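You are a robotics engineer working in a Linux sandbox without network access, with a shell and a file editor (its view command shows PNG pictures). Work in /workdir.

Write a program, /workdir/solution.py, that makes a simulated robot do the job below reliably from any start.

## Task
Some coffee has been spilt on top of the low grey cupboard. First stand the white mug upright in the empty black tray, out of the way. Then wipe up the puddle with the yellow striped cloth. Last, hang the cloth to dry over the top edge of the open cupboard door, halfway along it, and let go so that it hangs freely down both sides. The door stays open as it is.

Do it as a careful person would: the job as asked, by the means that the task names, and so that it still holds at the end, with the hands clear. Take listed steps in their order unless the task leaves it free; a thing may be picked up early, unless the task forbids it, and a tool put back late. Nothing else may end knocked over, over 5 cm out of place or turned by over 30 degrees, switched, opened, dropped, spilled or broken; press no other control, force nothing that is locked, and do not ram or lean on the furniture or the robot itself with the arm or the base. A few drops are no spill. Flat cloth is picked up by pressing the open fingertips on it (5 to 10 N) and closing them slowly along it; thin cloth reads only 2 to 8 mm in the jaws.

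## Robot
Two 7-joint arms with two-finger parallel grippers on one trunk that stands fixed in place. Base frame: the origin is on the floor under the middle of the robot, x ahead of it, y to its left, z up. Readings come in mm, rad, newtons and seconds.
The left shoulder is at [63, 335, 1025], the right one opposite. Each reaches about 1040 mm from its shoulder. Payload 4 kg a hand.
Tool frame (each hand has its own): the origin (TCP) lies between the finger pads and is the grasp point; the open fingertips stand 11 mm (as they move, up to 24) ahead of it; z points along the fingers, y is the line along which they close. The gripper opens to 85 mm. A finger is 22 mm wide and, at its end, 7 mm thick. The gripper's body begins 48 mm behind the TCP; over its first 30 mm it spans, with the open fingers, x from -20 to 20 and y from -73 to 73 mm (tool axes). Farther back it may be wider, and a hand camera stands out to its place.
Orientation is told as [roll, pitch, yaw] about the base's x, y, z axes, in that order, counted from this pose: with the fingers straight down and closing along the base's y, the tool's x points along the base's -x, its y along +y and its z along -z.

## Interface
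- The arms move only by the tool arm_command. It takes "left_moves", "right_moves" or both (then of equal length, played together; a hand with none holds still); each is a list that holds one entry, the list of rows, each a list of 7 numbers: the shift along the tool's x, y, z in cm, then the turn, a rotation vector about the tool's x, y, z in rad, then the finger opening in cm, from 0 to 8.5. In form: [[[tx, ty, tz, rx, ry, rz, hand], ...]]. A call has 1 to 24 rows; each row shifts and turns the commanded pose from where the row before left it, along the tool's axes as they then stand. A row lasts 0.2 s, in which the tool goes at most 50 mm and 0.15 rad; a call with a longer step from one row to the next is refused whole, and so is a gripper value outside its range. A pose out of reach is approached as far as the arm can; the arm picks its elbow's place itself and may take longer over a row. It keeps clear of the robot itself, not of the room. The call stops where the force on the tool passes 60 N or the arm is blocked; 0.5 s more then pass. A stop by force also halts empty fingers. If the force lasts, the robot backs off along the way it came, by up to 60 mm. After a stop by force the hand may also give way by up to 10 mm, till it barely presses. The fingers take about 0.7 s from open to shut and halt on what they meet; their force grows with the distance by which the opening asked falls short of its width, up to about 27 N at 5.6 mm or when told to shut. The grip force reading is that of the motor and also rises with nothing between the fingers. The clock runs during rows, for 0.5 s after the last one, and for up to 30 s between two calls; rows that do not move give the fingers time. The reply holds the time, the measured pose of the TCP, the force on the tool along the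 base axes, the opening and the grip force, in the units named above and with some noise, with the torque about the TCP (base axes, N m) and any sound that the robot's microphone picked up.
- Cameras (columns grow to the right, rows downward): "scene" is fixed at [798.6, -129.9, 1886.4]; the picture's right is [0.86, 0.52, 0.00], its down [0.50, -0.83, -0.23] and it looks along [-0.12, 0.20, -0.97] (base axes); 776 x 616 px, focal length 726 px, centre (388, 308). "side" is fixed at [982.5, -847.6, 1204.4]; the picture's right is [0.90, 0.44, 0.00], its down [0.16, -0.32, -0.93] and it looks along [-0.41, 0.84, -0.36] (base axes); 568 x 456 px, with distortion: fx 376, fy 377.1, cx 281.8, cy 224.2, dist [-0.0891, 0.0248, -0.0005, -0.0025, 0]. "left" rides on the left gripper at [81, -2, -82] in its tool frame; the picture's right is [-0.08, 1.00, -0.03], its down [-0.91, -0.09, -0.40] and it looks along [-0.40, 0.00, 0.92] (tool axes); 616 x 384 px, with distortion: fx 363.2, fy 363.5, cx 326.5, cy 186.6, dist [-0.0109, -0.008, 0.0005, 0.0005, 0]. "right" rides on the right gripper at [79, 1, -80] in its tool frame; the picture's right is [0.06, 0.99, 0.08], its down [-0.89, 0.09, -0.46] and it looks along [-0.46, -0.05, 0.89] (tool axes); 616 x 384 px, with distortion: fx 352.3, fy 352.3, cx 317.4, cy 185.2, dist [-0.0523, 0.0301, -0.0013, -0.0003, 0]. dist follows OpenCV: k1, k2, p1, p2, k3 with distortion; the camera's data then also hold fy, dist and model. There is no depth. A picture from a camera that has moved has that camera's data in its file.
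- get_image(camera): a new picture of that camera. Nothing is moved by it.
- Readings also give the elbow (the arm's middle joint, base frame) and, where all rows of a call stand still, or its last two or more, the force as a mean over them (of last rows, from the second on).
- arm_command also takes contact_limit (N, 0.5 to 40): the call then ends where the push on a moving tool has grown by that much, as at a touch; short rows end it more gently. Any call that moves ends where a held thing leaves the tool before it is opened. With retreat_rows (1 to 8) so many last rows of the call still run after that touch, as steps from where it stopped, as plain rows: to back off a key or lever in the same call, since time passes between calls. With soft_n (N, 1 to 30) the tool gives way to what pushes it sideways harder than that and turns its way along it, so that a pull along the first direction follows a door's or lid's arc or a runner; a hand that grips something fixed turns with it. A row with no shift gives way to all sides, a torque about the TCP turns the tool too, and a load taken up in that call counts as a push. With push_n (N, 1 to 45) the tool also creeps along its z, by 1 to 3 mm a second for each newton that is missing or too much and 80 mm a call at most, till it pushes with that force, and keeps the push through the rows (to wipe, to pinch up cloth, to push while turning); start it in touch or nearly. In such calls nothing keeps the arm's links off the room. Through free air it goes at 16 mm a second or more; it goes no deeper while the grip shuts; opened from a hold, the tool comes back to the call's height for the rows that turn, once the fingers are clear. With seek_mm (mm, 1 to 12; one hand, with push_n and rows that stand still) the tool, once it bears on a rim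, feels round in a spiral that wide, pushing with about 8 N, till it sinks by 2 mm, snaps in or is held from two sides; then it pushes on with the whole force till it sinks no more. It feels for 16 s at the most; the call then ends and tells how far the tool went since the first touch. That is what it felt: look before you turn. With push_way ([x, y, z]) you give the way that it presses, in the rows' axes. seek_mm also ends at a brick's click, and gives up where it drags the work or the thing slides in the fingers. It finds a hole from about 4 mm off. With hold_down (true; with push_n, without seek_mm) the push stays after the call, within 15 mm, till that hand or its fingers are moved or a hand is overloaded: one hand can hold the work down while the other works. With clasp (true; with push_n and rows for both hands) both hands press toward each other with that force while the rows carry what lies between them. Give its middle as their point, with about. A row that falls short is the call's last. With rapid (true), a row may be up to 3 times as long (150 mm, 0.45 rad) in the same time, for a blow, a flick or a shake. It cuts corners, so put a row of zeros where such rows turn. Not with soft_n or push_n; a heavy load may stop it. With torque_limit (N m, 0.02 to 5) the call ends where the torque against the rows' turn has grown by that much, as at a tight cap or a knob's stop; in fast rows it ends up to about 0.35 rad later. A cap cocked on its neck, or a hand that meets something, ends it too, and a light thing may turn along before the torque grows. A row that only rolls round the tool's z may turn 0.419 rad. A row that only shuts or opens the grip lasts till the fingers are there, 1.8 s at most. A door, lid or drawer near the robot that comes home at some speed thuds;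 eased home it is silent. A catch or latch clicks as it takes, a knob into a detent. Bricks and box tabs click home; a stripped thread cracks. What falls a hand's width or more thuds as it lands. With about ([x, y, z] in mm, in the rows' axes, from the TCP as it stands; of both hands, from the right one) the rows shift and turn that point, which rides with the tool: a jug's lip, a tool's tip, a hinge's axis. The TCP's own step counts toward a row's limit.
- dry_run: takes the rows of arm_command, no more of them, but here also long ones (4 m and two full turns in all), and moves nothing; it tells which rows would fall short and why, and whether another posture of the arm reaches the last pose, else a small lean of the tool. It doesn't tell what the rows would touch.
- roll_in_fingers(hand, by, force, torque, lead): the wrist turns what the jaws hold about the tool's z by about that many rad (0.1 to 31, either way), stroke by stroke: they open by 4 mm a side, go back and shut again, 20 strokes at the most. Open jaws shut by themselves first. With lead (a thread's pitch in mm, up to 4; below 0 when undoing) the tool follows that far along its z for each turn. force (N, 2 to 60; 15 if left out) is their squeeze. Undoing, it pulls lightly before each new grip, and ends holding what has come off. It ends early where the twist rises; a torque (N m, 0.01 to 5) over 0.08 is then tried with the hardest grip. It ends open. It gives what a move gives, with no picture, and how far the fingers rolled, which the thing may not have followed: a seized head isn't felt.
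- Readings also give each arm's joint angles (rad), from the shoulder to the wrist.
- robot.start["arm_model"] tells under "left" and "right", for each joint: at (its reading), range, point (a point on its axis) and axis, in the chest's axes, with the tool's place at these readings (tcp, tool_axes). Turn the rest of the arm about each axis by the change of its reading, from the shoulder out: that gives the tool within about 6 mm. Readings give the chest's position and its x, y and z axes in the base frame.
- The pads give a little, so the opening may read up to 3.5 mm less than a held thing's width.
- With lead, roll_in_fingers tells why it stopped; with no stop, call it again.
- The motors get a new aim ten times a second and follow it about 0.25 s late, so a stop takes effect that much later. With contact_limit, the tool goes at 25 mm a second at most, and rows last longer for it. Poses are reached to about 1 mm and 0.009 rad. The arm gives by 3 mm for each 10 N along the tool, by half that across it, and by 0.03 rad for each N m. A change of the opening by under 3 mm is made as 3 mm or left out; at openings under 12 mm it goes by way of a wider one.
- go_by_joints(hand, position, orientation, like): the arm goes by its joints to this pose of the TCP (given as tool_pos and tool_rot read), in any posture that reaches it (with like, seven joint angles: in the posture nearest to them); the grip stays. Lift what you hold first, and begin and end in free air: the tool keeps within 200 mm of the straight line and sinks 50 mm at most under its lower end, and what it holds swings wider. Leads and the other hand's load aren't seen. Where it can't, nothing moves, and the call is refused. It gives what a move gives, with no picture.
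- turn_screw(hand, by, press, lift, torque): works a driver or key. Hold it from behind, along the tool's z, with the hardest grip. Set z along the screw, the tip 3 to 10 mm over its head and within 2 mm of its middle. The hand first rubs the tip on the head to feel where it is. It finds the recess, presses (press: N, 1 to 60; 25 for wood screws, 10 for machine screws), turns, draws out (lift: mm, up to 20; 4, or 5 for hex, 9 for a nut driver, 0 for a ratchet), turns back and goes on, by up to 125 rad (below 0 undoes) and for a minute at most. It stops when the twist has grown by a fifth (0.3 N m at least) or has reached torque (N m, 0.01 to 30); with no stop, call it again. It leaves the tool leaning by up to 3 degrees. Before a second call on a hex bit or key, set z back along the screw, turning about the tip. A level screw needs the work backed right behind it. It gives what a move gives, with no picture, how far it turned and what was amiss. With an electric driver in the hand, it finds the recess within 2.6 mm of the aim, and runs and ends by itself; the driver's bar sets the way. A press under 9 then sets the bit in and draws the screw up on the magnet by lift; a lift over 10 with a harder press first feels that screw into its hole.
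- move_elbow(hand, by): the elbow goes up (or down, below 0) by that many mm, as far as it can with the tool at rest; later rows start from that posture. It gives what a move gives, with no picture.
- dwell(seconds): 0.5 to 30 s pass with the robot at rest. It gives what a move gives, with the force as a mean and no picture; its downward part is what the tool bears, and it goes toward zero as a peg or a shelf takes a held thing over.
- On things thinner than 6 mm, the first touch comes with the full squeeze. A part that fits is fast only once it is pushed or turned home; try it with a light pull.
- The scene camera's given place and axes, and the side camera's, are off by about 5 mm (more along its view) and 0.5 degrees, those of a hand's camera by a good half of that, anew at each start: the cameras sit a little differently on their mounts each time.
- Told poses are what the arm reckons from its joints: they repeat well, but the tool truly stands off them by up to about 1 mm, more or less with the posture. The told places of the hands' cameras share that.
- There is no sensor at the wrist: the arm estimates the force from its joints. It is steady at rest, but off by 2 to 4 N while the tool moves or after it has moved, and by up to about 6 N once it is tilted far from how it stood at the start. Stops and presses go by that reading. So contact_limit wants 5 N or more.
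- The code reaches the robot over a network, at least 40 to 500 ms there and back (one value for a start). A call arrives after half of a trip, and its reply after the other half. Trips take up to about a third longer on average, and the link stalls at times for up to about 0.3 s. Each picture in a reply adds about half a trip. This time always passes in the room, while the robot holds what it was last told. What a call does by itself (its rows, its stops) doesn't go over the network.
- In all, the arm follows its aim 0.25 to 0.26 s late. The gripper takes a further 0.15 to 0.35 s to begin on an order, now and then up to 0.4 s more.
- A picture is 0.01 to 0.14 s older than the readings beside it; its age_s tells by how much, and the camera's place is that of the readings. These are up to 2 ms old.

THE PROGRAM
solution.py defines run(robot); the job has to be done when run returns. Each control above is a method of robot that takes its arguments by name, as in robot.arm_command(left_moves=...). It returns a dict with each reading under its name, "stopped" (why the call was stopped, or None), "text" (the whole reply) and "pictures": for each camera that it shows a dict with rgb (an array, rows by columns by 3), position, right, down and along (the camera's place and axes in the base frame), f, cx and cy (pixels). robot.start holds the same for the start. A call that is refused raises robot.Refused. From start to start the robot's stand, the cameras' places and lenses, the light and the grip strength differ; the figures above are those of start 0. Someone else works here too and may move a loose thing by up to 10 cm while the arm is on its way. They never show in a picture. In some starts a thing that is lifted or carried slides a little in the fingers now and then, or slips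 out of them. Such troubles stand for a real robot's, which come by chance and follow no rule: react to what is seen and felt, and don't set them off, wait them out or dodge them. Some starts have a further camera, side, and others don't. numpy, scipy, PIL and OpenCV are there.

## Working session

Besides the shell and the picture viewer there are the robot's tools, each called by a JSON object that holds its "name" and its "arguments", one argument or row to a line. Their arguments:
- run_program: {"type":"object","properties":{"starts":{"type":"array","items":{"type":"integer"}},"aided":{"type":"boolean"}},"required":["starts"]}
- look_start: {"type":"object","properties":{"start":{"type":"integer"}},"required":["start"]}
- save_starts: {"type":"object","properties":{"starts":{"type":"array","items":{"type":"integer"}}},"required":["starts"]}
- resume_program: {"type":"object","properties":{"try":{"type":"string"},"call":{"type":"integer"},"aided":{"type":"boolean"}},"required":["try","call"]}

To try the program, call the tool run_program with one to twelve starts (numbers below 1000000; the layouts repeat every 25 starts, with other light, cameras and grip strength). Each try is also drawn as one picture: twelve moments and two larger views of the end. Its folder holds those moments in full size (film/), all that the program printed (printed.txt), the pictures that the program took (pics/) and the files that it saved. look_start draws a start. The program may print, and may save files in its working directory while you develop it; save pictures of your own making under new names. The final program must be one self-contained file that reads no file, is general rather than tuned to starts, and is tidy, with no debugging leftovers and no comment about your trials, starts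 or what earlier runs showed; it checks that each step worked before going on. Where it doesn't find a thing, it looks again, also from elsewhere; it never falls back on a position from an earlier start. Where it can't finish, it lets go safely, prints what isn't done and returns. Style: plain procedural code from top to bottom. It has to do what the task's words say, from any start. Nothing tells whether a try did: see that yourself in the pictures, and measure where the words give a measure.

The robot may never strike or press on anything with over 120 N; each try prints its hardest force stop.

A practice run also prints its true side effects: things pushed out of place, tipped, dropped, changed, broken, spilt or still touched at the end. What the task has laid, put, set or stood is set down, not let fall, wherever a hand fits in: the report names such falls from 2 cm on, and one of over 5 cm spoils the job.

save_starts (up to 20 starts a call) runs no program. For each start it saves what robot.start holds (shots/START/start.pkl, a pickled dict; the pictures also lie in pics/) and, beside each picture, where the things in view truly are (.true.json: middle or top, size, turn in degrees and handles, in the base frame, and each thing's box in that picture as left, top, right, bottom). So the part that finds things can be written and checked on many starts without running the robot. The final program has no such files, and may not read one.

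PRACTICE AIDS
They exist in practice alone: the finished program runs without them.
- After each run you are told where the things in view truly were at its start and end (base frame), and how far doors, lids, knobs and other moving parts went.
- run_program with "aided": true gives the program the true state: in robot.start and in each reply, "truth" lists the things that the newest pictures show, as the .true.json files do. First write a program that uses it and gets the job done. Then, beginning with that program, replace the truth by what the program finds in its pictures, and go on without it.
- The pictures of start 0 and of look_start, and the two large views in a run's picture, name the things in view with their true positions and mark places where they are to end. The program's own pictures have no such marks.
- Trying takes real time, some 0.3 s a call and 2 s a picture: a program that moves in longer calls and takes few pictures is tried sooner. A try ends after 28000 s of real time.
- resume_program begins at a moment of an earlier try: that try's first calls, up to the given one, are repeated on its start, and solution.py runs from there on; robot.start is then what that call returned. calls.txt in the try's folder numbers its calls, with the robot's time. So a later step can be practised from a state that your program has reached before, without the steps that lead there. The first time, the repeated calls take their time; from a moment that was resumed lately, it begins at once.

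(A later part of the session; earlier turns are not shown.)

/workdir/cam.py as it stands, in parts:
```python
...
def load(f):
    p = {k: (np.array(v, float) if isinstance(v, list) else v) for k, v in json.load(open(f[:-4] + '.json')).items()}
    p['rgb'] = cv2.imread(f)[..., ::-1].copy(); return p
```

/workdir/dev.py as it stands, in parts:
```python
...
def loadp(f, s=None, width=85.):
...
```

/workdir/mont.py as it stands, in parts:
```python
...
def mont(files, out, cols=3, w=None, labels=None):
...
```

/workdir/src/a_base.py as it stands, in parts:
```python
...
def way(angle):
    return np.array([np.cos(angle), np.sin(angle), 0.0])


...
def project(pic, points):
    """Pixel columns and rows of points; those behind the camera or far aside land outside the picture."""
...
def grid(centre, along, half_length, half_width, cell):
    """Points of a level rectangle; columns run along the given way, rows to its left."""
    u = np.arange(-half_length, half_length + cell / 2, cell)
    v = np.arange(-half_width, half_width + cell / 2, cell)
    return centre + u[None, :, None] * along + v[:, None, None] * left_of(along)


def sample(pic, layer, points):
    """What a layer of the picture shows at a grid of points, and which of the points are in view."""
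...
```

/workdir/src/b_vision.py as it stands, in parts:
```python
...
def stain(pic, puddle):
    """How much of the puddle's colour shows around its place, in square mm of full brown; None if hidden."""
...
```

```bash
cd /workdir && cat src/c_steps.py; cat src/z_debug.py; cat build.sh; cat ed.py; cat tmp/drop3.py
```

```text
# ---------------------------------------------------------------- looking round

def nearer_hand(*places):
    return min(HANDS, key=lambda hand: max(apart(SHOULDER[hand], place) for place in places))


def take_turn(robot, hand):
    """Clear the room for one hand by parking the other."""
    park(robot, OTHER[hand])
    return hand


def overview(robot, hand, aim, inward):
    """Two pictures of the top around a place, from high above its left and its right."""
    views = [(aim + 520 * UP + sign * 130 * left_of(inward), aim + sign * 80 * left_of(inward)) for sign in (1, -1)]
    return look(robot, take_turn(robot, hand), views, [bearing(inward)])


def glimpses(robot):
    """Rough sightings of the cloth, first by the fixed cameras and then by the hands: (middle, way inward)."""
    waist = 0.73 * SHOULDER["left"][2]
    sources = [(camera, 0.0) for camera in ("scene", "side") if camera in robot.start["pictures"]]
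    for camera, angle in sources + [("left", 0.3), ("right", -0.4), ("left", 1.0), ("right", -1.0)]:
        ahead = at_height(750 * way(angle), waist)
        if camera in HANDS:
            pic, = look(robot, take_turn(robot, camera), [(ahead + 550 * UP - 200 * way(angle), ahead)], [angle])
        else:
            pic = picture(robot, camera)
        cloth = find_cloth(pic, ahead, 900)
        if cloth is not None:
            front = find_front([pic], cloth["middle"])
            yield cloth["middle"], unit(level(cloth["middle"])) if front is None else front["inward"]


def survey(robot):
    """Find the cupboard's top with the cloth and the puddle on it; None if that fails."""
    for middle, inward in glimpses(robot):
        for aside in (240, 100, -240):
            aim = middle + aside * left_of(inward) - 25 * inward
            hand = nearer_hand(aim + 100 * left_of(inward))
            pics = overview(robot, hand, aim, inward)
            z = top_height(*pics, middle)
            if z is None:
                continue
            cloths = [cloth for cloth in (find_cloth(pic, at_height(middle, z)) for pic in pics) if cloth]
            cloth = max(cloths, key=lambda found: len(found["points"]), default=None)
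            puddle = cloth and find_puddle(pics, cloth)
            front = puddle and find_front(pics, cloth["middle"])
            if front:
                return dict(z=z, front=front, puddle=puddle, cloth=cloth, pics=pics)
    return None


# ---------------------------------------------------------------- the mug

def rim_grip(hand, rim, radius, handle, tray):
    """The place on the mug's wall to pinch, clear of the handle and the tray, and the tool's axes there."""
    heading = bearing(rim - SHOULDER[hand])

    def room(side):
        clear = abs(outside_tray(tray, rim + radius * way(side)))
        return min(abs(wrapped(side - handle)), 1.2) + min(clear, 70) / 50

    spot = rim + (radius - 1.5) * way(max(heading + np.pi / 2, heading - np.pi / 2, key=room))
    as_far = at_height(SHOULDER[hand] + apart(tray["middle"], SHOULDER[hand]) * way(heading), rim[2] + 90)
    axes = easy_axes(hand, [spot, as_far], heading, heading, least=0.3, reach=EASY_REACH - 20)
    if lean_of(axes) > 0.75:
        axes = easy_axes(hand, [spot - 10 * way(heading), as_far], heading, heading, least=0.75, reach=FULL_REACH)
    return spot, axes


def backed_off(place, axes, height):
    """The place that lies so much higher, back along the fingers."""
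    return place + height * (UP - level(axes[:, 2]))


def grasp_mug(robot, hand, rim, radius, tray, pics):
    """Pinch the mug's wall at the rim; gives the rim's middle at that moment, or None."""
    set_grip(robot, hand, 0.0)
    handle = find_handle(pics, rim, radius)
    spot, axes = rim_grip(hand, rim, radius, handle, tray)
    swing_to(robot, hand, backed_off(spot, axes, 150), axes)
    close = False
    for _ in range(6):
        pic = picture(robot, hand)
        sighting = find_rim(pic, rim, 130, [radius])
        log("hover", sighting and np.append((sighting[0] - rim)[:2], sighting[1] - radius))
        if sighting is None:
            return None
        moved, rim = apart(sighting[0], rim), sighting[0]
        if moved > 15:
            handle = find_handle([pic], rim, radius)
        spot, axes = rim_grip(hand, rim, radius, handle, tray)
        if close and moved < 10:
            break
        close = moved < 15
        follow(robot, hand, [(backed_off(spot, axes, 55 if close else 150), axes)])
    else:
        return None

    nib = axes @ [-11.0, 0.0, SHUT_TIP]
    follow(robot, hand, [(spot + 18 * UP - nib, axes)], 15)
    if not touch_down(robot, hand, spot[2] - 16 - nib[2], 2.0):
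        return None
    felt = np.clip(pose(hand)[0][2] + nib[2], spot[2] - 3, spot[2] + 6)
    log("rim felt", felt - spot[2], felt, "lean", lean_of(axes))
    rim, spot = at_height(rim, felt), at_height(spot, felt)
    lean = lean_of(axes)
    depth = 38.5 * np.cos(lean) - 8.5 * np.sin(lean)
    place = spot - depth * UP - nib - (11 - 16 * lean) * unit(level(axes[:, 2]))
    follow(robot, hand, [(place + (depth + 12) * UP, axes)], 15)
    set_grip(robot, hand, RIM_OPENING)
    sighting = find_rim(picture(robot, hand), rim, 110, [radius])
    if sighting is not None and apart(sighting[0], rim) > 10:
        return None
    if touch_down(robot, hand, place[2], 5.0) and pose(hand)[0][2] > place[2] + depth / 3:
        return None
    set_grip(robot, hand, 0.0, 5)
    log("mug grip", readings[hand + "_grip_width"], pose(hand)[0] - place)
    return rim if 2.5 < readings[hand + "_grip_width"] < 18 else None


def holding(hand):
    return opening[hand] == 0 and readings[hand + "_grip_width"] > 0.7


def lift_mug(robot, hand, inward):
    """Lift the held mug above the tray's wall, drawing it nearer while the stretched arm is too weak for it."""
    start, axes = pose(hand)
    stages = [(15 * UP, 8), (MUG_LIFT * UP - 25 * level(axes[:, 2]), 15)]
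    drawn = 0
    while stages and holding(hand) and drawn <= 140:
        lift, step = stages[0]
        follow(robot, hand, [(start + lift - drawn * inward, axes)], step)
        if pose(hand)[0][2] > start[2] + 0.9 * lift[2] - 2:
            stages.pop(0)
        else:
            drawn += 20
    log("lifted", drawn, pose(hand)[0][2] - start[2])
    return holding(hand) and not stages


def carry_mug(robot, hand, rim, tray, inward):
    """Take the held mug over the tray's wall and lower it until it stands; if it gets caught, put it back."""
    start, axes = pose(hand)
    if lift_mug(robot, hand, inward):
        lifted = at_height(pose(hand)[0], start[2] + MUG_LIFT)
        target = at_height(tray["middle"] - min(10 + apart(lifted, start) / 2, 60) * inward, rim[2])
        spin = turn(wrapped(bearing(target - SHOULDER[hand]) - bearing(rim - SHOULDER[hand])) * UP)
        caught = (follow(robot, hand, [(target + spin @ (start - rim) + MUG_LIFT * UP, spin @ axes)], 20)
                  or touch_down(robot, hand, start[2] + 40, 5.0))
        log("carried", caught, readings[hand + "_grip_width"])
        if caught and holding(hand):
            follow(robot, hand, [(at_height(pose(hand)[0], lifted[2] + 15), pose(hand)[1]), (lifted, axes)], 15)
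    if holding(hand):
        touch_down(robot, hand, start[2] - 10, 2.5)
        log("set down", pose(hand)[0][2] - start[2])


def move_upright_mug(robot, top, tray, pics, rim, radius):
    """Take the standing mug by its rim into the tray, and withdraw the hand."""
    hand = take_turn(robot, nearer_hand(rim, tray["middle"]))
    rim = grasp_mug(robot, hand, rim, radius, tray, pics)
    if rim is not None:
        carry_mug(robot, hand, rim, tray, top["front"]["inward"])
    set_grip(robot, hand, RIM_OPENING, 5)
    place, axes = pose(hand)
    follow(robot, hand, [(place + 40 * UP, axes), (backed_off(place, axes, 150), axes)], 20)
    set_grip(robot, hand, WIDE)


def high_above(hand, place, axes, top):
    """A place from which the hand can swing clear of all that stands on the top, drawn in to stay within reach."""
    high = at_height(place, top["z"] + 290)
    wrist = high - WRIST_TO_TCP * axes[:, 2] - SHOULDER[hand]
    return high - np.clip(np.linalg.norm(wrist) - 450, 0, 120) * unit(level(wrist))


def trouble(hand, place, axes, top, tray):
    """How awkward a low pose of the open hand is for the arm, and how much of the hand it puts into things."""
    places = place, place - 70 * axes[:, 2], high_above(hand, place, axes, top)
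    strain = max(posture(hand, spot, axes, FULL_REACH - 10)[1] for spot in places)
    if strain > 0.2:
        return np.inf
    points = place + HAND_OUTLINE @ axes.T
    height, depth = points[:, 2] - top["z"], depth_on_top(top["front"], points)
    clash = (height < 0) | (depth > 2 * depth_on_top(top["front"], tray["middle"]))
    clash |= (height < 62) & (np.abs(outside_tray(tray, points) + 17) < 20)
    return 10 * strain + 0.5 * clash.sum()


def plan_righting(mug, top, tray):
    """(hand, grip, goal) that stands a lying mug in the tray, or else turns its mouth toward the robot."""
    middle, axis, inward = mug["middle"], mug["axis"], top["front"]["inward"]
    standing = at_height(tray["middle"] - 30 * inward, top["z"] + mug["length"] / 2)
    goals = []
    for angle in np.arange(-np.pi, np.pi, 0.26):
        spin = turn(angle * UP)
        goals.append((0.2 * abs(angle), standing, spin @ turn(-np.pi / 2 * left_of(axis))))
        for spot in (top["cloth"]["middle"] - 30 * inward, standing):
            if apart(spot, middle) > 80 or abs(angle) > 0.5:
                cost = 8 + 0.2 * abs(angle) + 4 * abs(spin @ axis @ inward + 0.7)
                goals.append((cost, at_height(spot, middle[2]), spin))
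    best = 24.0, None
    for slant, roll, sign in itertools.product(np.arange(-0.75, 0.76, 0.15), np.arange(-0.75, 0.76, 0.15), (-1, 1)):
        out = np.cos(roll) * UP + np.sin(roll) * left_of(axis)
        y, z = sign * np.cross(axis, out), -np.cos(slant) * out - np.sin(slant) * axis
        axes = np.transpose([np.cross(y, z), y, z])
        offset = (mug["length"] / 2 - 22) * np.clip(slant / 0.45, -1, 1) * axis + (mug["radius"] - 39) * out
        for hand in HANDS:
            picking = trouble(hand, middle + offset, axes, top, tray) + 2 * roll ** 2
            for cost, spot, spin in goals:
                goal = spot + spin @ offset, spin @ axes
                cost += picking + lean_of(goal[1]) ** 2
                if cost < best[0] and lean_of(goal[1]) < 1.3:
                    cost += trouble(hand, *goal, top, tray)
                    best = min(best, (cost, (hand, (middle + offset, axes), goal)), key=lambda plan: plan[0])
    log("plan", best[0])
    return best[1]


def move_lying_mug(robot, top, tray, mug):
    """Take a fallen mug round its body, set it down the better way round, and withdraw the hand."""
    inward = top["front"]["inward"]
    eyes = [mug["middle"] + 280 * UP + sign * 210 * mug["axis"] for sign in (1, -1)]
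    views = [(eye - max(0.0, (eye - tray["middle"]) @ inward - 90) * inward, mug["middle"]) for eye in eyes]
    pics = look(robot, take_turn(robot, nearer_hand(mug["middle"])), views, [bearing(inward)])
    mug = find_lying_mug(pics, mug["middle"], 30, mug["radius"], mug["length"])
    plan = mug and plan_righting(dict(mug, axis=open_end(pics, mug)), top, tray)
    if plan is None:
        return
    hand, (place, axes), (goal, goal_axes) = plan
    log("righting", hand, place, axes[:, 2], axes[:, 1], "to", goal, goal_axes[:, 2])
    if not swing_to(robot, take_turn(robot, hand), high_above(hand, place, axes, top), axes):
        return
    follow(robot, hand, [(place - 90 * axes[:, 2] + 50 * UP, axes), (place - 70 * axes[:, 2], axes)], 20)
    error = sideways_error(picture(robot, hand), mug, axes[:, 1])
    place = place + error * axes[:, 1]
    follow(robot, hand, [(place - 55 * axes[:, 2], axes), (place, axes)], 5, contact_limit=12)
    log("round the body", error, axes.T @ (pose(hand)[0] - place))
    if np.linalg.norm(pose(hand)[0] - place) < 12:
        set_grip(robot, hand, 0.0, 5)
    if readings[hand + "_grip_width"] > 1.8 * mug["radius"] and holding(hand):
        log("body grip", readings[hand + "_grip_width"])
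        if lift_mug(robot, hand, inward):
            follow(robot, hand, [(high_above(hand, place, axes, top), axes)], 15)
        if not (holding(hand) and swing_to(robot, hand, high_above(hand, goal, goal_axes, top), goal_axes)):
            goal, goal_axes = place, axes
        if holding(hand) and not follow(robot, hand, [(goal + 110 * UP, goal_axes), (goal + 40 * UP, goal_axes)], 15):
            touch_down(robot, hand, goal[2] - 25)
            log("put down", pose(hand)[0] - goal, readings[hand + "_grip_width"])
    set_grip(robot, hand, WIDE, 5)
    place, axes = pose(hand)
    follow(robot, hand, [(place - 60 * axes[:, 2], axes), (high_above(hand, place, axes, top), axes)], 15)


def stand_mug(robot, top):
    """Stand the mug in the tray; gives the tray once the mug is seen upright inside it, else None."""
    pics, inward = top["pics"], top["front"]["inward"]
    aim = top["puddle"]["middle"] + 70 * inward
    radius, misses = 39.0, 0
    for tries_left in range(9, -1, -1):
        tray = find_tray(pics, top["front"], aim)
        upright = find_mug(pics, aim + 95 * UP, 400)
        lying = None if upright else find_lying_mug(pics, aim + radius * UP, 360, radius + 1, 2.5 * radius)
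        log("tray", tray and tray["middle"], "mug", upright)
        if tray and upright and outside_tray(tray, upright[0]) < -upright[1] - 10:
            return tray
        if not tries_left or misses > 3:
            return None
        if tray and upright:
            radius, misses = upright[1], 0
            move_upright_mug(robot, top, tray, pics, *upright)
        elif tray and lying:
            misses = 0
            move_lying_mug(robot, top, tray, lying)
        else:
            misses += 1
        aside = (40 + (-1) ** misses * 45 * misses) * left_of(inward)
        pics = overview(robot, nearer_hand(aim + aside), aim + aside, inward)


# ---------------------------------------------------------------- the door

def locate_door(robot, top):
    """Measure the open door's top edge from above; None if it isn't found."""
    front, middle = top["front"], top["cloth"]["middle"]
    before = middle - (depth_on_top(front, middle) + 250) * front["inward"]
    guesses = [(before + aside * left_of(front["inward"]), bearing(-front["inward"])) for aside in (-130, -330, 200, 550)]
    for hand in HANDS:
        park(robot, hand)
    strip = find_strip(picture(robot, "scene"), front, top["z"] - 25, middle, 700)
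    for point, angle in ([strip] if strip else []) + guesses:
        across = left_of(way(angle))
        views = [(point + 430 * UP + sign * 100 * across, point) for sign in (1, -1)]
        hand = take_turn(robot, nearer_hand(point))
        door = find_door(look(robot, hand, views, [bearing(across), bearing(-across)]), front, point)
        log("door", strip is not None, door)
        if door is not None:
            return door
    return None


# ---------------------------------------------------------------- the cloth

def pinch_axes(hand, spot, into):
    return easy_axes(hand, [spot + SHUT_TIP * UP], bearing(into), bearing(into), least=0.0, reach=FULL_REACH - 15)


def cloth_hand(top, door):
    """The hand that has to lean least to pinch the cloth, to wipe and to reach over the door."""
    spot, into = cloth_corner(top["cloth"], top["puddle"]["middle"] - 100 * top["front"]["inward"])

    def effort(hand):
        wiping = easy_axes(hand, [top["puddle"]["middle"] + SHUT_TIP * UP], bearing(into))
        hanging = easy_axes(hand, [door["middle"] + 380 * UP], bearing(-door["along"])) if door else FINGERS_DOWN
        return 3 * lean_of(pinch_axes(hand, spot, into)) ** 2 + lean_of(wiping) ** 2 + 0.5 * lean_of(hanging) ** 2

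    log("cloth hand", [effort(hand) for hand in HANDS])
    return min(HANDS, key=effort)


def pinch_cloth(robot, hand, top):
    """Pinch up the cloth near a corner; tells whether a fold of it is in the jaws."""
    inward, middle = top["front"]["inward"], top["cloth"]["middle"]
    set_grip(robot, hand, WIDE)
    pic, = look(robot, hand, [(middle + 480 * UP, middle - 40 * inward)], [bearing(inward)])
    cloth = find_cloth(pic, middle) or find_cloth(picture(robot, "scene"), middle, 700)
    if cloth is None or depth_on_top(top["front"], cloth["middle"]) < 0:
        return False
    spot, into = cloth_corner(cloth, top["puddle"]["middle"] - 100 * inward)
    spot = spot + max(0.0, 40 - depth_on_top(top["front"], spot)) * unit(into + inward)
    top["cloth"] = dict(cloth, hangs=0.88 * np.linalg.norm(cloth["points"] - spot, axis=1).max())
    axes = pinch_axes(hand, spot, into)
    place = spot - axes @ [0.0, 0.0, SHUT_TIP] + 11 * np.sin(lean_of(axes)) * UP
    set_grip(robot, hand, PINCH_OPENING)
    swing_to(robot, hand, backed_off(place, axes, 160), axes)
    follow(robot, hand, [(place + 60 * UP, axes), (place + 20 * UP, axes)], 20)
    if not touch_down(robot, hand, place[2] - 30) or cloth_moved(picture(robot, hand), cloth, spot):
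        return False
    widths = [PINCH_OPENING] * 3 + list(np.linspace(PINCH_OPENING - 4, 12, 10))
    play(robot, hand, [[0, 0, 0, 0, 0, 0, width / 10] for width in widths], push_n=PRESS,
         push_way=(axes.T @ -UP).tolist())
    set_grip(robot, hand, 0.0)
    follow(robot, hand, [(pose(hand)[0] + 25 * UP, axes)], 10)
    log("pinched", "lean", lean_of(axes), "dz", pose(hand)[0][2] - place[2] - 25, readings[hand + "_grip_width"], readings[hand + "_gripper_force"])
    return holding(hand)


def wipe(robot, hand, top, tray, away):
    """Rub the held cloth to and fro over the puddle, working toward the tray."""
    middle, radius, inward = top["puddle"]["middle"], top["puddle"]["radius"], top["front"]["inward"]
    spots = []
    for k, lane in enumerate(np.linspace(radius + 10, -radius - 10, 6)):
        for end in (1, -1) if k % 2 == 0 else (-1, 1):
            spot = middle + lane * away + end * (radius + 5) * inward
            spots.append(spot + max(0.0, 36 - outside_tray(tray, spot)) * away)
    axes = easy_axes(hand, [spot + SHUT_TIP * UP for spot in spots], bearing(away), bearing(inward), least=0.0)
    places = [spot - SHUT_TIP * axes[:, 2] for spot in spots]
    follow(robot, hand, [(places[0] + 40 * away + 40 * UP, axes), (places[0] + 20 * UP, axes)], 25)
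    if not holding(hand) or not touch_down(robot, hand, places[0][2] - 25) or not holding(hand):
        return
    z = pose(hand)[0][2]
    stop = follow(robot, hand, [(at_height(place, z), axes) for place in places], 15, push_n=PRESS,
                  push_way=(axes.T @ -UP).tolist())
    log("wiped", stop, "lean", lean_of(axes), readings[hand + "_contact_force"], readings[hand + "_grip_width"])


def coffee_left(robot, hand, top, away):
    """Lift the cloth aside and look at the puddle's place: how much coffee shows there, or None without a view."""
    middle, inward = top["puddle"]["middle"], top["front"]["inward"]
    place, axes = pose(hand)
    path = [(place + 70 * away + 70 * UP, axes)]
    for offset in (210 * away + 330 * UP, 330 * away + 390 * UP):
        aside = middle + offset + (20 - 200 * lean_of(axes)) * inward
        follow(robot, hand, path + [(aside, easy_axes(hand, [aside], bearing(inward)))], 25)
        path = []
        amounts = [stain(picture(robot, camera), top["puddle"]) for camera in (hand, "scene")]
        log("stain", amounts)
        if amounts != [None, None]:
            return np.mean([amount for amount in amounts if amount is not None])
    return None


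def wipe_up(robot, hand, top, tray):
    """Wipe at least twice, and on until the puddle's place looks clean; tells whether it does."""
    along = left_of(top["front"]["inward"])
    away = along * np.sign((top["puddle"]["middle"] - tray["middle"]) @ along)
    for wipes in range(1, 7):
        if not fetch_cloth(robot, hand, top):
            return False
        wipe(robot, hand, top, tray, away)
        amount = coffee_left(robot, hand, top, away)
        if wipes > 1 and amount is not None and amount < 1.5 * wipes ** 2:
            return True
    return False


def fetch_cloth(robot, hand, top):
    """See to it that the hand holds the cloth; tells whether it does."""
    for _ in range(4):
        if holding(hand):
            return True
        rise(robot, hand, top["z"] + 220)
        pinch_cloth(robot, hand, top)
    return holding(hand)


def side_view(robot, hand, door, out, height):
    """What hangs on one side of the door, as a hand sees it from that side; None if it gets no view."""
    target = door["middle"] - 110 * UP
    eyes = [door["middle"] + distance * out - shift * door["along"] + (height + extra) * UP
            for distance in (300, 400) for shift in (0, 70, 140, 210) for extra in (0, 70)]
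    facings = bearing(out) + np.arange(4) * np.pi / 2
    plans = [viewing_pose(hand, eye, target, facing, 0) for eye in eyes for facing in facings
             if eye[0] > PLATE_FRONT + 90 or abs(eye[1]) > PLATE_END + 200]
    for effort, place, axes in sorted(plans, key=lambda plan: plan[0])[:6]:
        if swing_to(robot, hand, place, axes):
            part = hanging_part(picture(robot, hand), door, out)
            log("side view", hand, effort, place, part)
            if part is not None:
                return part
    return None


def drape(robot, hand, door, own, length, drawn):
    """Lower the held cloth beyond the door, then draw so much of it over the edge; tells whether that went well."""
    hingeward = -door["along"]
    # The cloth hangs on the camera's side of the fingers, and it has to keep off the robot's plate.
    pivot = door["middle"] - 28 * hingeward
    while pivot[0] < PLATE_FRONT + 58 and abs(pivot[1]) < PLATE_END + 150 and apart(pivot, door["middle"]) < 40:
        pivot = pivot + 3 * hingeward
    high = pivot - 85 * own + (length + 45) * UP
    angles = np.linspace(0, np.pi - np.arcsin(min(62 / drawn, 1.0)), 12)
    tips = [pivot + (drawn - 4 * angle) * (np.cos(angle) * UP + np.sin(angle) * own) for angle in angles]
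    tips[-1] = tips[-1] + (62 - (tips[-1] - pivot) @ own) * own
    high_axes = easy_axes(hand, [high + SHUT_TIP * UP], bearing(hingeward))
    first_axes = easy_axes(hand, [tips[0] - 85 * own + SHUT_TIP * UP], bearing(hingeward))
    last_axes = tool_axes(bearing(hingeward), 0.5, bearing(-own))
    spin = Rotation.from_matrix(last_axes @ first_axes.T).as_rotvec()
    path = [(high, high_axes), (tips[0] - 85 * own, first_axes)]
    path += [(tip, turn(min(angle / 1.7, 1.0) * spin) @ first_axes) for tip, angle in zip(tips, angles)]
    path = [(tip - SHUT_TIP * axes[:, 2], axes) for tip, axes in path]
    rise(robot, hand, high[2] + SHUT_TIP)
    stop = not holding(hand) or follow(robot, hand, path[:2], 28) or follow(robot, hand, path[2:], 18)
    log("draped", stop, "lean", lean_of(first_axes), readings[hand + "_grip_width"])
    return not stop and holding(hand) and arrived(hand, *path[-1])


def let_hang(robot, hand, door, own):
    """Open the fingers and draw them away from the hanging cloth."""
    set_grip(robot, hand, RIM_OPENING, 6)
    place, axes = pose(hand)
    follow(robot, hand, [(place + 45 * own + 45 * UP, axes), (place + 85 * own + 130 * UP, axes)], 12)
    clear = at_height(place + 85 * own, door["middle"][2] + 240)
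    follow(robot, hand, [(clear, easy_axes(hand, [clear], bearing(-door["along"])))])
    set_grip(robot, hand, WIDE)


def hang_cloth(robot, hand, top, door):
    """Lay the cloth over the middle of the door and let go; tells whether it then hangs down both sides."""
    own = left_of(-door["along"]) * SIDE[hand]
    for _ in range(4):
        if not fetch_cloth(robot, hand, top):
            return False
        length = top["cloth"]["hangs"]
        drawn = 0.39 * length
        log("length", length)
        if not drape(robot, hand, door, own, length, drawn):
            continue
        tail = side_view(robot, OTHER[hand], door, -own, 190)
        if tail is None or 0.9 * drawn < tail[0] < 2.2 * drawn:
            break
        top["cloth"]["hangs"] = tail[0] + drawn + 16 if tail[0] else 0.75 * length
        park(robot, OTHER[hand])
    else:
        return False
    let_hang(robot, hand, door, own)
    parts = [side_view(robot, hand, door, own, 260), hanging_part(picture(robot, OTHER[hand]), door, -own)]
    log("parts", parts)
    return all(part is not None and part[0] > 60 and abs(part[1]) < 0.15 * door["length"] for part in parts)


# ---------------------------------------------------------------- the job

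def lay_cloth_down(robot, hand, top):
    """Put a cloth that is still in the hand back on the top."""
    spot = top["cloth"]["middle"] + SHUT_TIP * UP
    heading = bearing(top["front"]["inward"])
    rise(robot, hand, top["z"] + 380)
    follow(robot, hand, [(spot + up * UP, easy_axes(hand, [spot + up * UP], heading)) for up in (380, 70)], 25)
    touch_down(robot, hand, spot[2] + 10)
    set_grip(robot, hand, WIDE)


def work(robot, to_do):
    """Do the steps in their order, striking each off the list once it is seen to be done."""
    top = survey(robot)
    tray = top and stand_mug(robot, top)
    if not tray:
        return
    to_do.remove(MUG_STEP)
    door = locate_door(robot, top)
    hand = take_turn(robot, cloth_hand(top, door))
    keep(top=top, tray=tray, door=door, hand=hand)
    if wipe_up(robot, hand, top, tray):
        to_do.remove(WIPE_STEP)
        if door and hang_cloth(robot, hand, top, door):
            to_do.remove(HANG_STEP)
    if holding(hand):
        lay_cloth_down(robot, hand, top)
    rise(robot, hand, top["z"] + 200)


def run(robot):
    readings.update(robot.start)
    for hand in HANDS:
        place, axes = pose(hand)
        pic = robot.start["pictures"][hand]
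        mount[hand] = axes.T @ (pic["position"] - place), axes.T @ pic["along"]
        opening[hand] = WIDE
    to_do = [MUG_STEP, WIPE_STEP, HANG_STEP]
    for hand in HANDS:
        park(robot, hand)
    work(robot, to_do)
    for hand in HANDS:
        park(robot, hand)
    print("Not done: " + "; ".join(to_do) if to_do else "All three steps are done.")


def _fmt(x):
    if isinstance(x, dict): return '{' + ' '.join(f'{k}={_fmt(v)}' for k, v in x.items()) + '}'
    if isinstance(x, (list, tuple, np.ndarray)): return '[' + ' '.join(_fmt(v) for v in x) + ']'
    if isinstance(x, (float, np.floating)): return ('%.2f' if abs(x) < 3 else '%.1f' if abs(x) < 100 else '%.0f') % x
    return str(x)[:110]
def log(*a): print('%.0f' % readings['time_s'], *map(_fmt, a))
def keep(**k):
    import pickle
    k['top'] = {a: b for a, b in k['top'].items() if a != 'pics'}
    pickle.dump(dict(k, mount=mount), open('state.pkl', 'wb'))
def log(*a):
    with open('log.txt', 'a') as f: print('%.0f' % readings['time_s'], *map(_fmt, a), file=f)
#!/bin/bash
# build.sh [extra files] -> development solution.py
cd /workdir; cat src/a_base.py src/b_vision.py src/c_steps.py src/z_debug.py "$@" > solution.py; python3 -m pyflakes solution.py 2>/dev/null; python3 -c "import solution"
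class F:
    def __init__(s,p): s.p='/workdir/src/'+p+'.py'; s.s=open(s.p).read()
    def rep(s,a,b):
        assert s.s.count(a)==1,(s.s.count(a),a); s.s=s.s.replace(a,b); open(s.p,'w').write(s.s)
    def span(s,a,b,new):
        i=s.s.index(a); j=s.s.index(b,i) if b else len(s.s); s.s=s.s[:i]+new+s.s[j:]; open(s.p,'w').write(s.s)
A,B,C=F('a_base'),F('b_vision'),F('c_steps')

_cl = coffee_left; _n = [0]
def coffee_left(robot, hand, top, away):
    r = _cl(robot, hand, top, away); _n[0] += 1
    if _n[0] == 1 + int(top['z']) % 2:
        p, a = pose(hand); q = p + max(0, 140 - depth_on_top(top['front'], p)) * top['front']['inward'] - 60 * UP
        follow(robot, hand, [(q, easy_axes(hand, [q], bearing(top['front']['inward'])))])
        log('drop'); set_grip(robot, hand, 30., 6); set_grip(robot, hand, 0., 4)
    return r
```

```bash
cd /workdir && ls; cat brief.sh b2.sh dev.py mont.py; ls -d */037* */038* 2>/dev/null | head -20
```

```text
b2.sh
brief.sh
build.sh
cam.py
crop.py
dev.py
ed.py
lib0.py
ly.py
mkres.py
mont.py
oe.py
pics
pl.py
pud.py
res.py
runs
shots
solution.py
src
start0
t1.py
t2.py
t3.py
t4.py
tmp
#!/bin/bash
for d in /workdir/runs/$1_start*; do echo ${d##*_} $(grep -v -e ' tray .*mug \[' -e 'hover \[' -e 'cloth hand' -e 'wiped None' -e 'moved? 0 0' -e 'rim felt' -e 'mug grip' $d/log.txt | cut -d' ' -f2- | sed 's/carried //; s/False//; s/; the commanded.*//; s/door True.*length=/L/; s/side view \([a-z]*\) [0-9.]* \[[^]]*\]/sv/; s/draped None lean/dr/; s/pinched lean/pi/' | tr '\n' '|'); done
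#!/bin/bash
for d in /workdir/runs/$1_start*; do echo ${d##*_} $(sed -n '/drop\|STOP/,$p' $d/log.txt | grep -v -e ' tray .*mug \[' -e 'hover \[' -e 'rim felt' -e 'mug grip' | cut -d' ' -f2- | sed 's/lying \[.*\]/ly/; s/tray .*mug None/-/; s/righting \([a-z]*\).*/\1/; s/round the body/rb/; s/; the commanded.*//' | cut -c1-130| tr '\n' '|'); done
import glob, json, sys, time
import cam
from mont import mont
for _f in ('a_base','b_vision'):
    try: exec(open(f'/workdir/src/{_f}.py').read())
    except FileNotFoundError: pass
def loadp(f, s=None, width=85.):
    p = cam.load(f); hand = next((h for h in HANDS if f.endswith(h + '.png')), None)
    if hand:
        d = f[:f.rindex('/')]
        p0 = cam.load(f'{d}/000_{hand}.png')
        if s is not None and s < 15:
            st = cam.start(s); readings.update(st); t, R = pose(hand); seat = R.T @ (p0['position'] - t)
        else:
            R = FINGERS_DOWN; seat = np.array([80, 0, -81.])
        C0 = np.stack([p0[k] for k in ('right', 'down', 'along')], 1); C = np.stack([p[k] for k in ('right', 'down', 'along')], 1)
        A = C @ np.linalg.inv(R.T @ C0)
        readings[hand + '_tool_pos'] = p['position'] - A @ seat
        readings[hand + '_tool_rot'] = Rotation.from_matrix(A @ FINGERS_DOWN).as_euler('xyz'); readings[hand + '_grip_width'] = width
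    return prepared(p, hand)
SS = [0, 1, 3, 4, 5, 7, 8, 9, 10, 12, 13, 14]
def survey(s):
    return [loadp(f, s) for f in sorted(glob.glob(f'/workdir/runs/013_start{s}/pics/*.png')) if '/000_' not in f]
def tr(s):
    t = cam.truth(s); m = t['mug']; R = m['size'][1] / 2
    c = np.array(m['centre']) - (m['size'][0] / 2 - R) * way(np.radians(m['yaw'])); c[2] = m['foot_top_z'][1]
    return dict(z0=m['foot_top_z'][0], mug=c, R=R, yaw=np.radians(m['yaw']), tray=np.array(t['letter tray']['centre']), tsize=t['letter tray']['size'], n=way(np.radians(t['letter tray']['yaw'] + 90)), cloth=np.array(t['dish cloth']['own_corners']))
def show(p, polys=(), pts=()):
    im = (255 * (p['rgb'][..., ::-1] / 255.) ** 0.7).astype(np.uint8).copy()
    for P in polys: cv2.polylines(im, [np.round(np.stack(project(p, np.array(P)), -1) * 8).astype(np.int32)], True, (0, 0, 255), 1, cv2.LINE_AA, 3)
    for q in pts: cv2.circle(im, tuple(int(x) for x in project(p, q)), 2, (255, 0, 255), -1)
    return im
LAST=[]
def log(*a): LAST[:]=a
import sys, cv2, numpy as np
def mont(files, out, cols=3, w=None, labels=None):
    ims=[cv2.imread(f) if isinstance(f,str) else f for f in files]
    if w is None: w=ims[0].shape[1]
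    ims=[cv2.resize(i,(w,int(i.shape[0]*w/i.shape[1])),interpolation=cv2.INTER_AREA if w<i.shape[1] else cv2.INTER_CUBIC) for i in ims]
    h=max(i.shape[0] for i in ims)
    rows=(len(ims)+cols-1)//cols
    M=np.zeros((rows*h,cols*w,3),np.uint8)
    for k,i in enumerate(ims):
        r,c=divmod(k,cols)
        M[r*h:r*h+i.shape[0],c*w:(c+1)*w]=i
        l=labels[k] if labels else (files[k][-34:] if isinstance(files[k],str) else str(k))
        cv2.putText(M,str(l),(c*w+4,r*h+14),0,0.45,(0,255,0),1)
    cv2.imwrite(out,M)
if __name__=='__main__':
    mont(sys.argv[4:],sys.argv[1],int(sys.argv[2]),int(sys.argv[3]))
runs/037_start100
runs/037_start105
runs/037_start106
runs/037_start110
runs/037_start112
runs/037_start113
runs/037_start4
runs/037_start64
runs/038_start102
runs/038_start104
runs/038_start108
runs/038_start125
```

```bash
cd /workdir && ./brief.sh 037; ./brief.sh 038; ls runs/037_start100/pics | tr '\n' ' '
```

```text
start100 hover None|lifted 0 91.4| 8.4|set down 3.8|L512}|pi 0.28 dz -21.2 1.90 53.8|stain [None 46.5]|stain [0.00 0.00]|length 316|dr 0.10 1.90|sv [177 25.9]|sv [165 -1.42]|parts [[165 -1.42] [177 26.5]]|
start105 hover None|lifted 0 92.9| 8.7|set down 4.1|L514}|cloth moved? 3 0|pi 0.00 dz -7.0 2.50 5.2|stain [16.0 15.1]|stain [0.00 0.00]|length 312|dr 0.10 2.50|sv [216 5.4]|sv [147 12.7]|parts [[147 12.7] [222 9.1]]|
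start106 lifted 0 91.2| 7.1|set down 4.0|L514}|pi 0.00 dz -10.1 1.90 72.5|stain [None None]|stain [0.00 0.00]|length 320|dr 0.00 1.90|sv [168 0.32]|sv [138 2.92]|parts [[138 2.92] [168 0.27]]|
start110 lifted 0 92.6| 7.1|set down 4.3|L508}|pi 0.00 dz -11.2 2.10 52.6|stain [347 298]|stain [0.00 0.00]|length 320|dr 0.00 2.10|sv [204 15.2]|sv [147 4.6]|parts [[147 4.6] [198 15.3]]|
start112 lifted 0 91.9| 8.2|set down 6.7|L514}|pi 0.00 dz -8.2 2.00 78.9|stain [26.7 81.5]|stain [0.00 0.00]|length 318|dr 0.36 2.00|sv [189 -12.1]|sv [159 -8.8]|parts [[159 -8.8] [189 -12.1]]|
start113 lifted 0 92.2| 8.4|set down 4.0|REFUSED left [199 640 1025] it found no way there; nothing moved |L520}|pi 0.34 dz -12.8 1.90 74.0|stain [None 113]|stain [None 0.00]|length 322|dr 0.20 1.90|sv [192 -5.9]|sv [141 -1.98]|parts [[141 -1.98] [189 -9.7]]|
start4 lifted 0 92.7| 8.9|set down 3.5|L518}|pi 0.00 dz -2.45 2.20 7.9|stain [0.00 0.00]|stain [0.00 0.00]|length 331|dr 0.34 2.20|sv [147 14.1]|sv [153 -3.6]|parts [[153 -3.6] [147 14.0]]|
start64 lifted 0 91.9| 8.1|set down 6.6|L506}|pi 0.00 dz -7.1 1.90 17.5|stain [35.8 27.2]|stain [0.00 0.00]|length 320|dr 0.36 1.90|sv [201 -35.6]|sv [150 -34.4]|parts [[150 -34.4] [198 -33.9]]|
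start102 lifted 0 93.0| 7.6|set down 4.0|L508}|pi 0.00 dz -7.5 2.50 15.3|stain [None None]|stain [None None]|stain [0.00 0.00]|drop|cloth moved? 176 0|cloth moved? 175 0|cloth moved? 168 0|cloth moved? 189 0|
start104 lifted 0 92.9| 8.8|set down 3.8|L526}|pi 0.00 dz -8.0 2.40 7.6|stain [None None]|stain [None None]|drop|cloth moved? 102 0|cloth moved? 140 0|cloth moved? 159 0|cloth moved? 191 0|
start108 lifted 0 92.4| 7.5|set down 4.0|L498}|pi 0.00 dz -8.5 2.00 88.1|stain [None None]|stain [None 0.00]|drop|pi 0.00 dz -10.4 3.2 20.3|stain [0.00 0.00]|length 158|dr 0.00 3.2|sv [105 -32.5]|sv [126 -31.8]|parts [[126 -31.8] [108 -32.8]]|
start125 lifted 20 88.9| 8.7|set down 3.6|L528}|pi 0.32 dz -12.0 1.90 18.6|stain [206 207]|drop|cloth moved? 0 3|pi 0.62 dz -11.4 4.9 44.5|stain [0.00 0.00]|length 115|dr 0.08 4.9|sv [144 16.4]|length 205|dr 0.08 4.9|sv [114 12.6]|sv [0.00 0.00]|parts [[0.00 0.00] [0.00 0.00]]|
000_left.json 000_left.png 000_right.json 000_right.png 000_scene.json 000_scene.png 000_side.json 000_side.png 005_scene.json 005_scene.png 007_left.json 007_left.png 010_left.json 010_left.png 014_left.json 014_left.png 016_left.json 016_left.png 023_left.json 023_left.png 025_left.json 025_left.png 030_left.json 030_left.png 032_left.json 032_left.png 039_left.json 039_left.png 055_left.json 055_left.png 058_left.json 058_left.png 061_scene.json 061_scene.png 064_right.json 064_right.png 066_right.json 066_right.png 071_left.json 071_left.png 078_left.json 078_left.png 090_left.json 090_left.png 091_scene.json 091_scene.png 099_left.json 099_left.png 100_scene.json 100_scene.png 107_right.json 107_right.png 114_left.json 114_left.png 115_right.json 115_right.png 
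```

```bash
cd /workdir && cat > tmp/st.py <<'E'
import sys; sys.path.insert(0,'/workdir')
from dev import *
import pickle
ims=[];labs=[]
for d in ['runs/037_start106','runs/038_start102','runs/038_start104','runs/037_start113']:
    st=pickle.load(open(d+'/state.pkl','rb')); hand=st['hand']; pud=st['top']['puddle']
    sc=[f for f in sorted(glob.glob(d+'/pics/*_scene.png'))][3:5]
    for f in sc[:1]:
        n=int(f[-13:-10]); h=f'{d}/pics/{n-1:03d}_{hand}.png'
        for g in (h,f):
            p=loadp(g,None,2.)
            reach=pud['radius']+100
            pts=grid(pud['middle'],way(0),reach,reach,1.0)
            col,row=(x.astype(np.float32) for x in project(p,pts))
            im=cv2.remap(p['rgb'][...,::-1].copy(),col,row,cv2.INTER_LINEAR)
            y,seen=sample(p,'yellow',pts); t=sample(p,'tint',pts)[0]
            im2=im.copy(); im2[y>.5]=(0,0,255); im2[~seen]=(255,0,0)
            cv2.circle(im2,(int(reach),int(reach)),int(pud['radius']),(0,255,0))
            dist=np.linalg.norm(pts-pud['middle'],axis=-1)
            ims+= [im,im2]; labs+=[g[5:17]+g[-10:],'%s %.2f'%(stain(p,pud),t[dist<pud['radius']].max())]
mont(ims,'tmp/m.png',4,260,labs)
E
python3 tmp/st.py
```

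```text
(no output)
```

View /workdir/tmp/m.png

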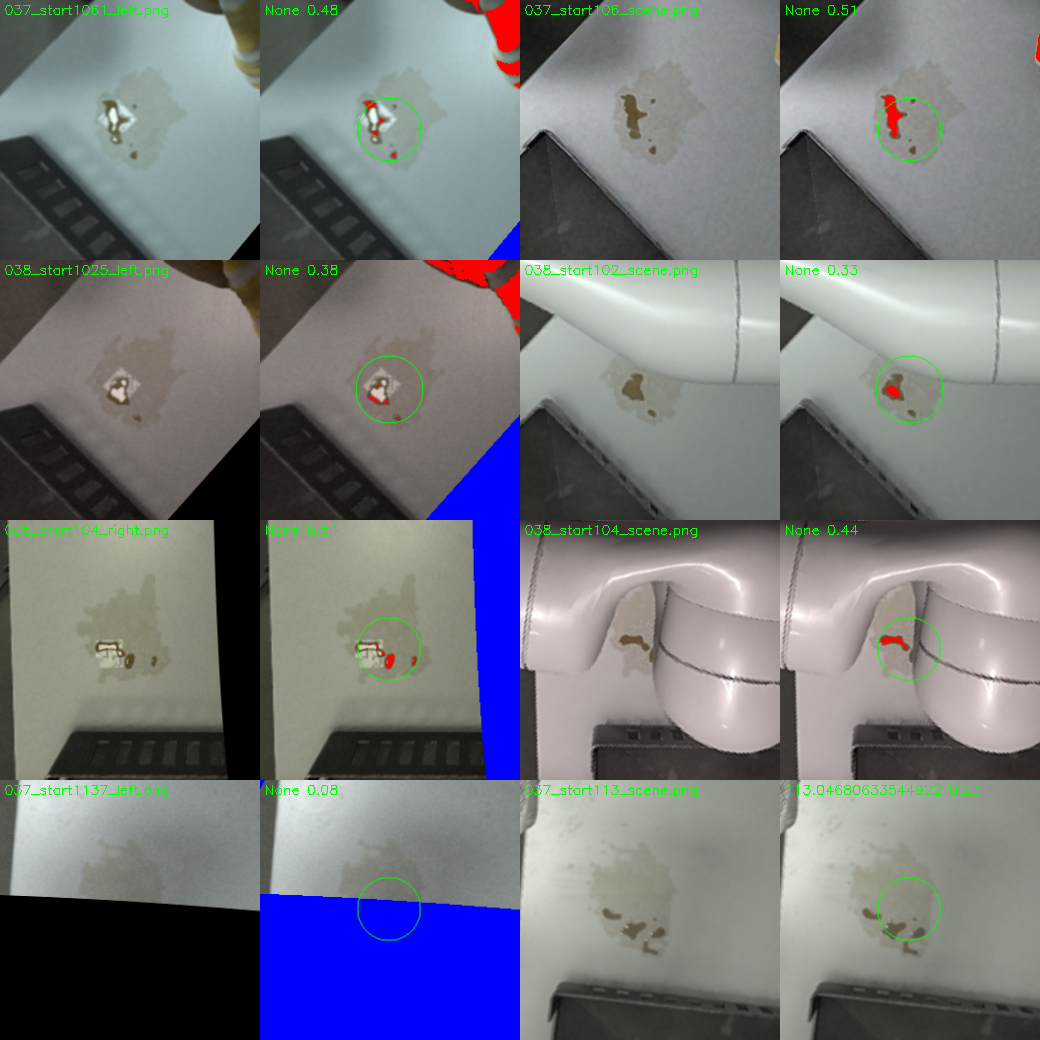

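```bash
cd /workdir; ls runs/037_start106; cat runs/037_start106/printed.txt; for f in runs/037_start106/*.txt runs/037_start106/*.json; do echo $f; done
```

```text
calls.txt
film
film.png
log.txt
pics
printed.txt
solution.py
state.pkl
All three steps are done.
runs/037_start106/calls.txt
runs/037_start106/log.txt
runs/037_start106/printed.txt
runs/037_start106/*.json
```

```bash
cd /workdir && cat > tmp/st.py <<'E'
import sys; sys.path.insert(0,'/workdir')
from dev import *
import pickle
ims=[];labs=[]
for d in sorted(glob.glob('runs/037_*')):
    st=pickle.load(open(d+'/state.pkl','rb')); hand=st['hand']; pud=st['top']['puddle']
    sc=[f for f in sorted(glob.glob(d+'/pics/*_scene.png'))][3:]
    for f in (sc[0],sc[-1]):
        n=int(f[-13:-10]); h=f'{d}/pics/{n-1:03d}_{hand}.png'
        for g in (f if '113' in d or '100' in d else h,):
            p=loadp(g,None,2.)
            reach=pud['radius']+100
            pts=grid(pud['middle'],way(0),reach,reach,1.0)
            col,row=(x.astype(np.float32) for x in project(p,pts))
            im=cv2.remap(p['rgb'][...,::-1].copy(),col,row,cv2.INTER_LINEAR)
            ims+= [im]; labs+=[g[9:17]+g[-10:]]
mont(ims,'tmp/m.png',4,240,labs)
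E
python3 tmp/st.py
```

```text
(no output)
```

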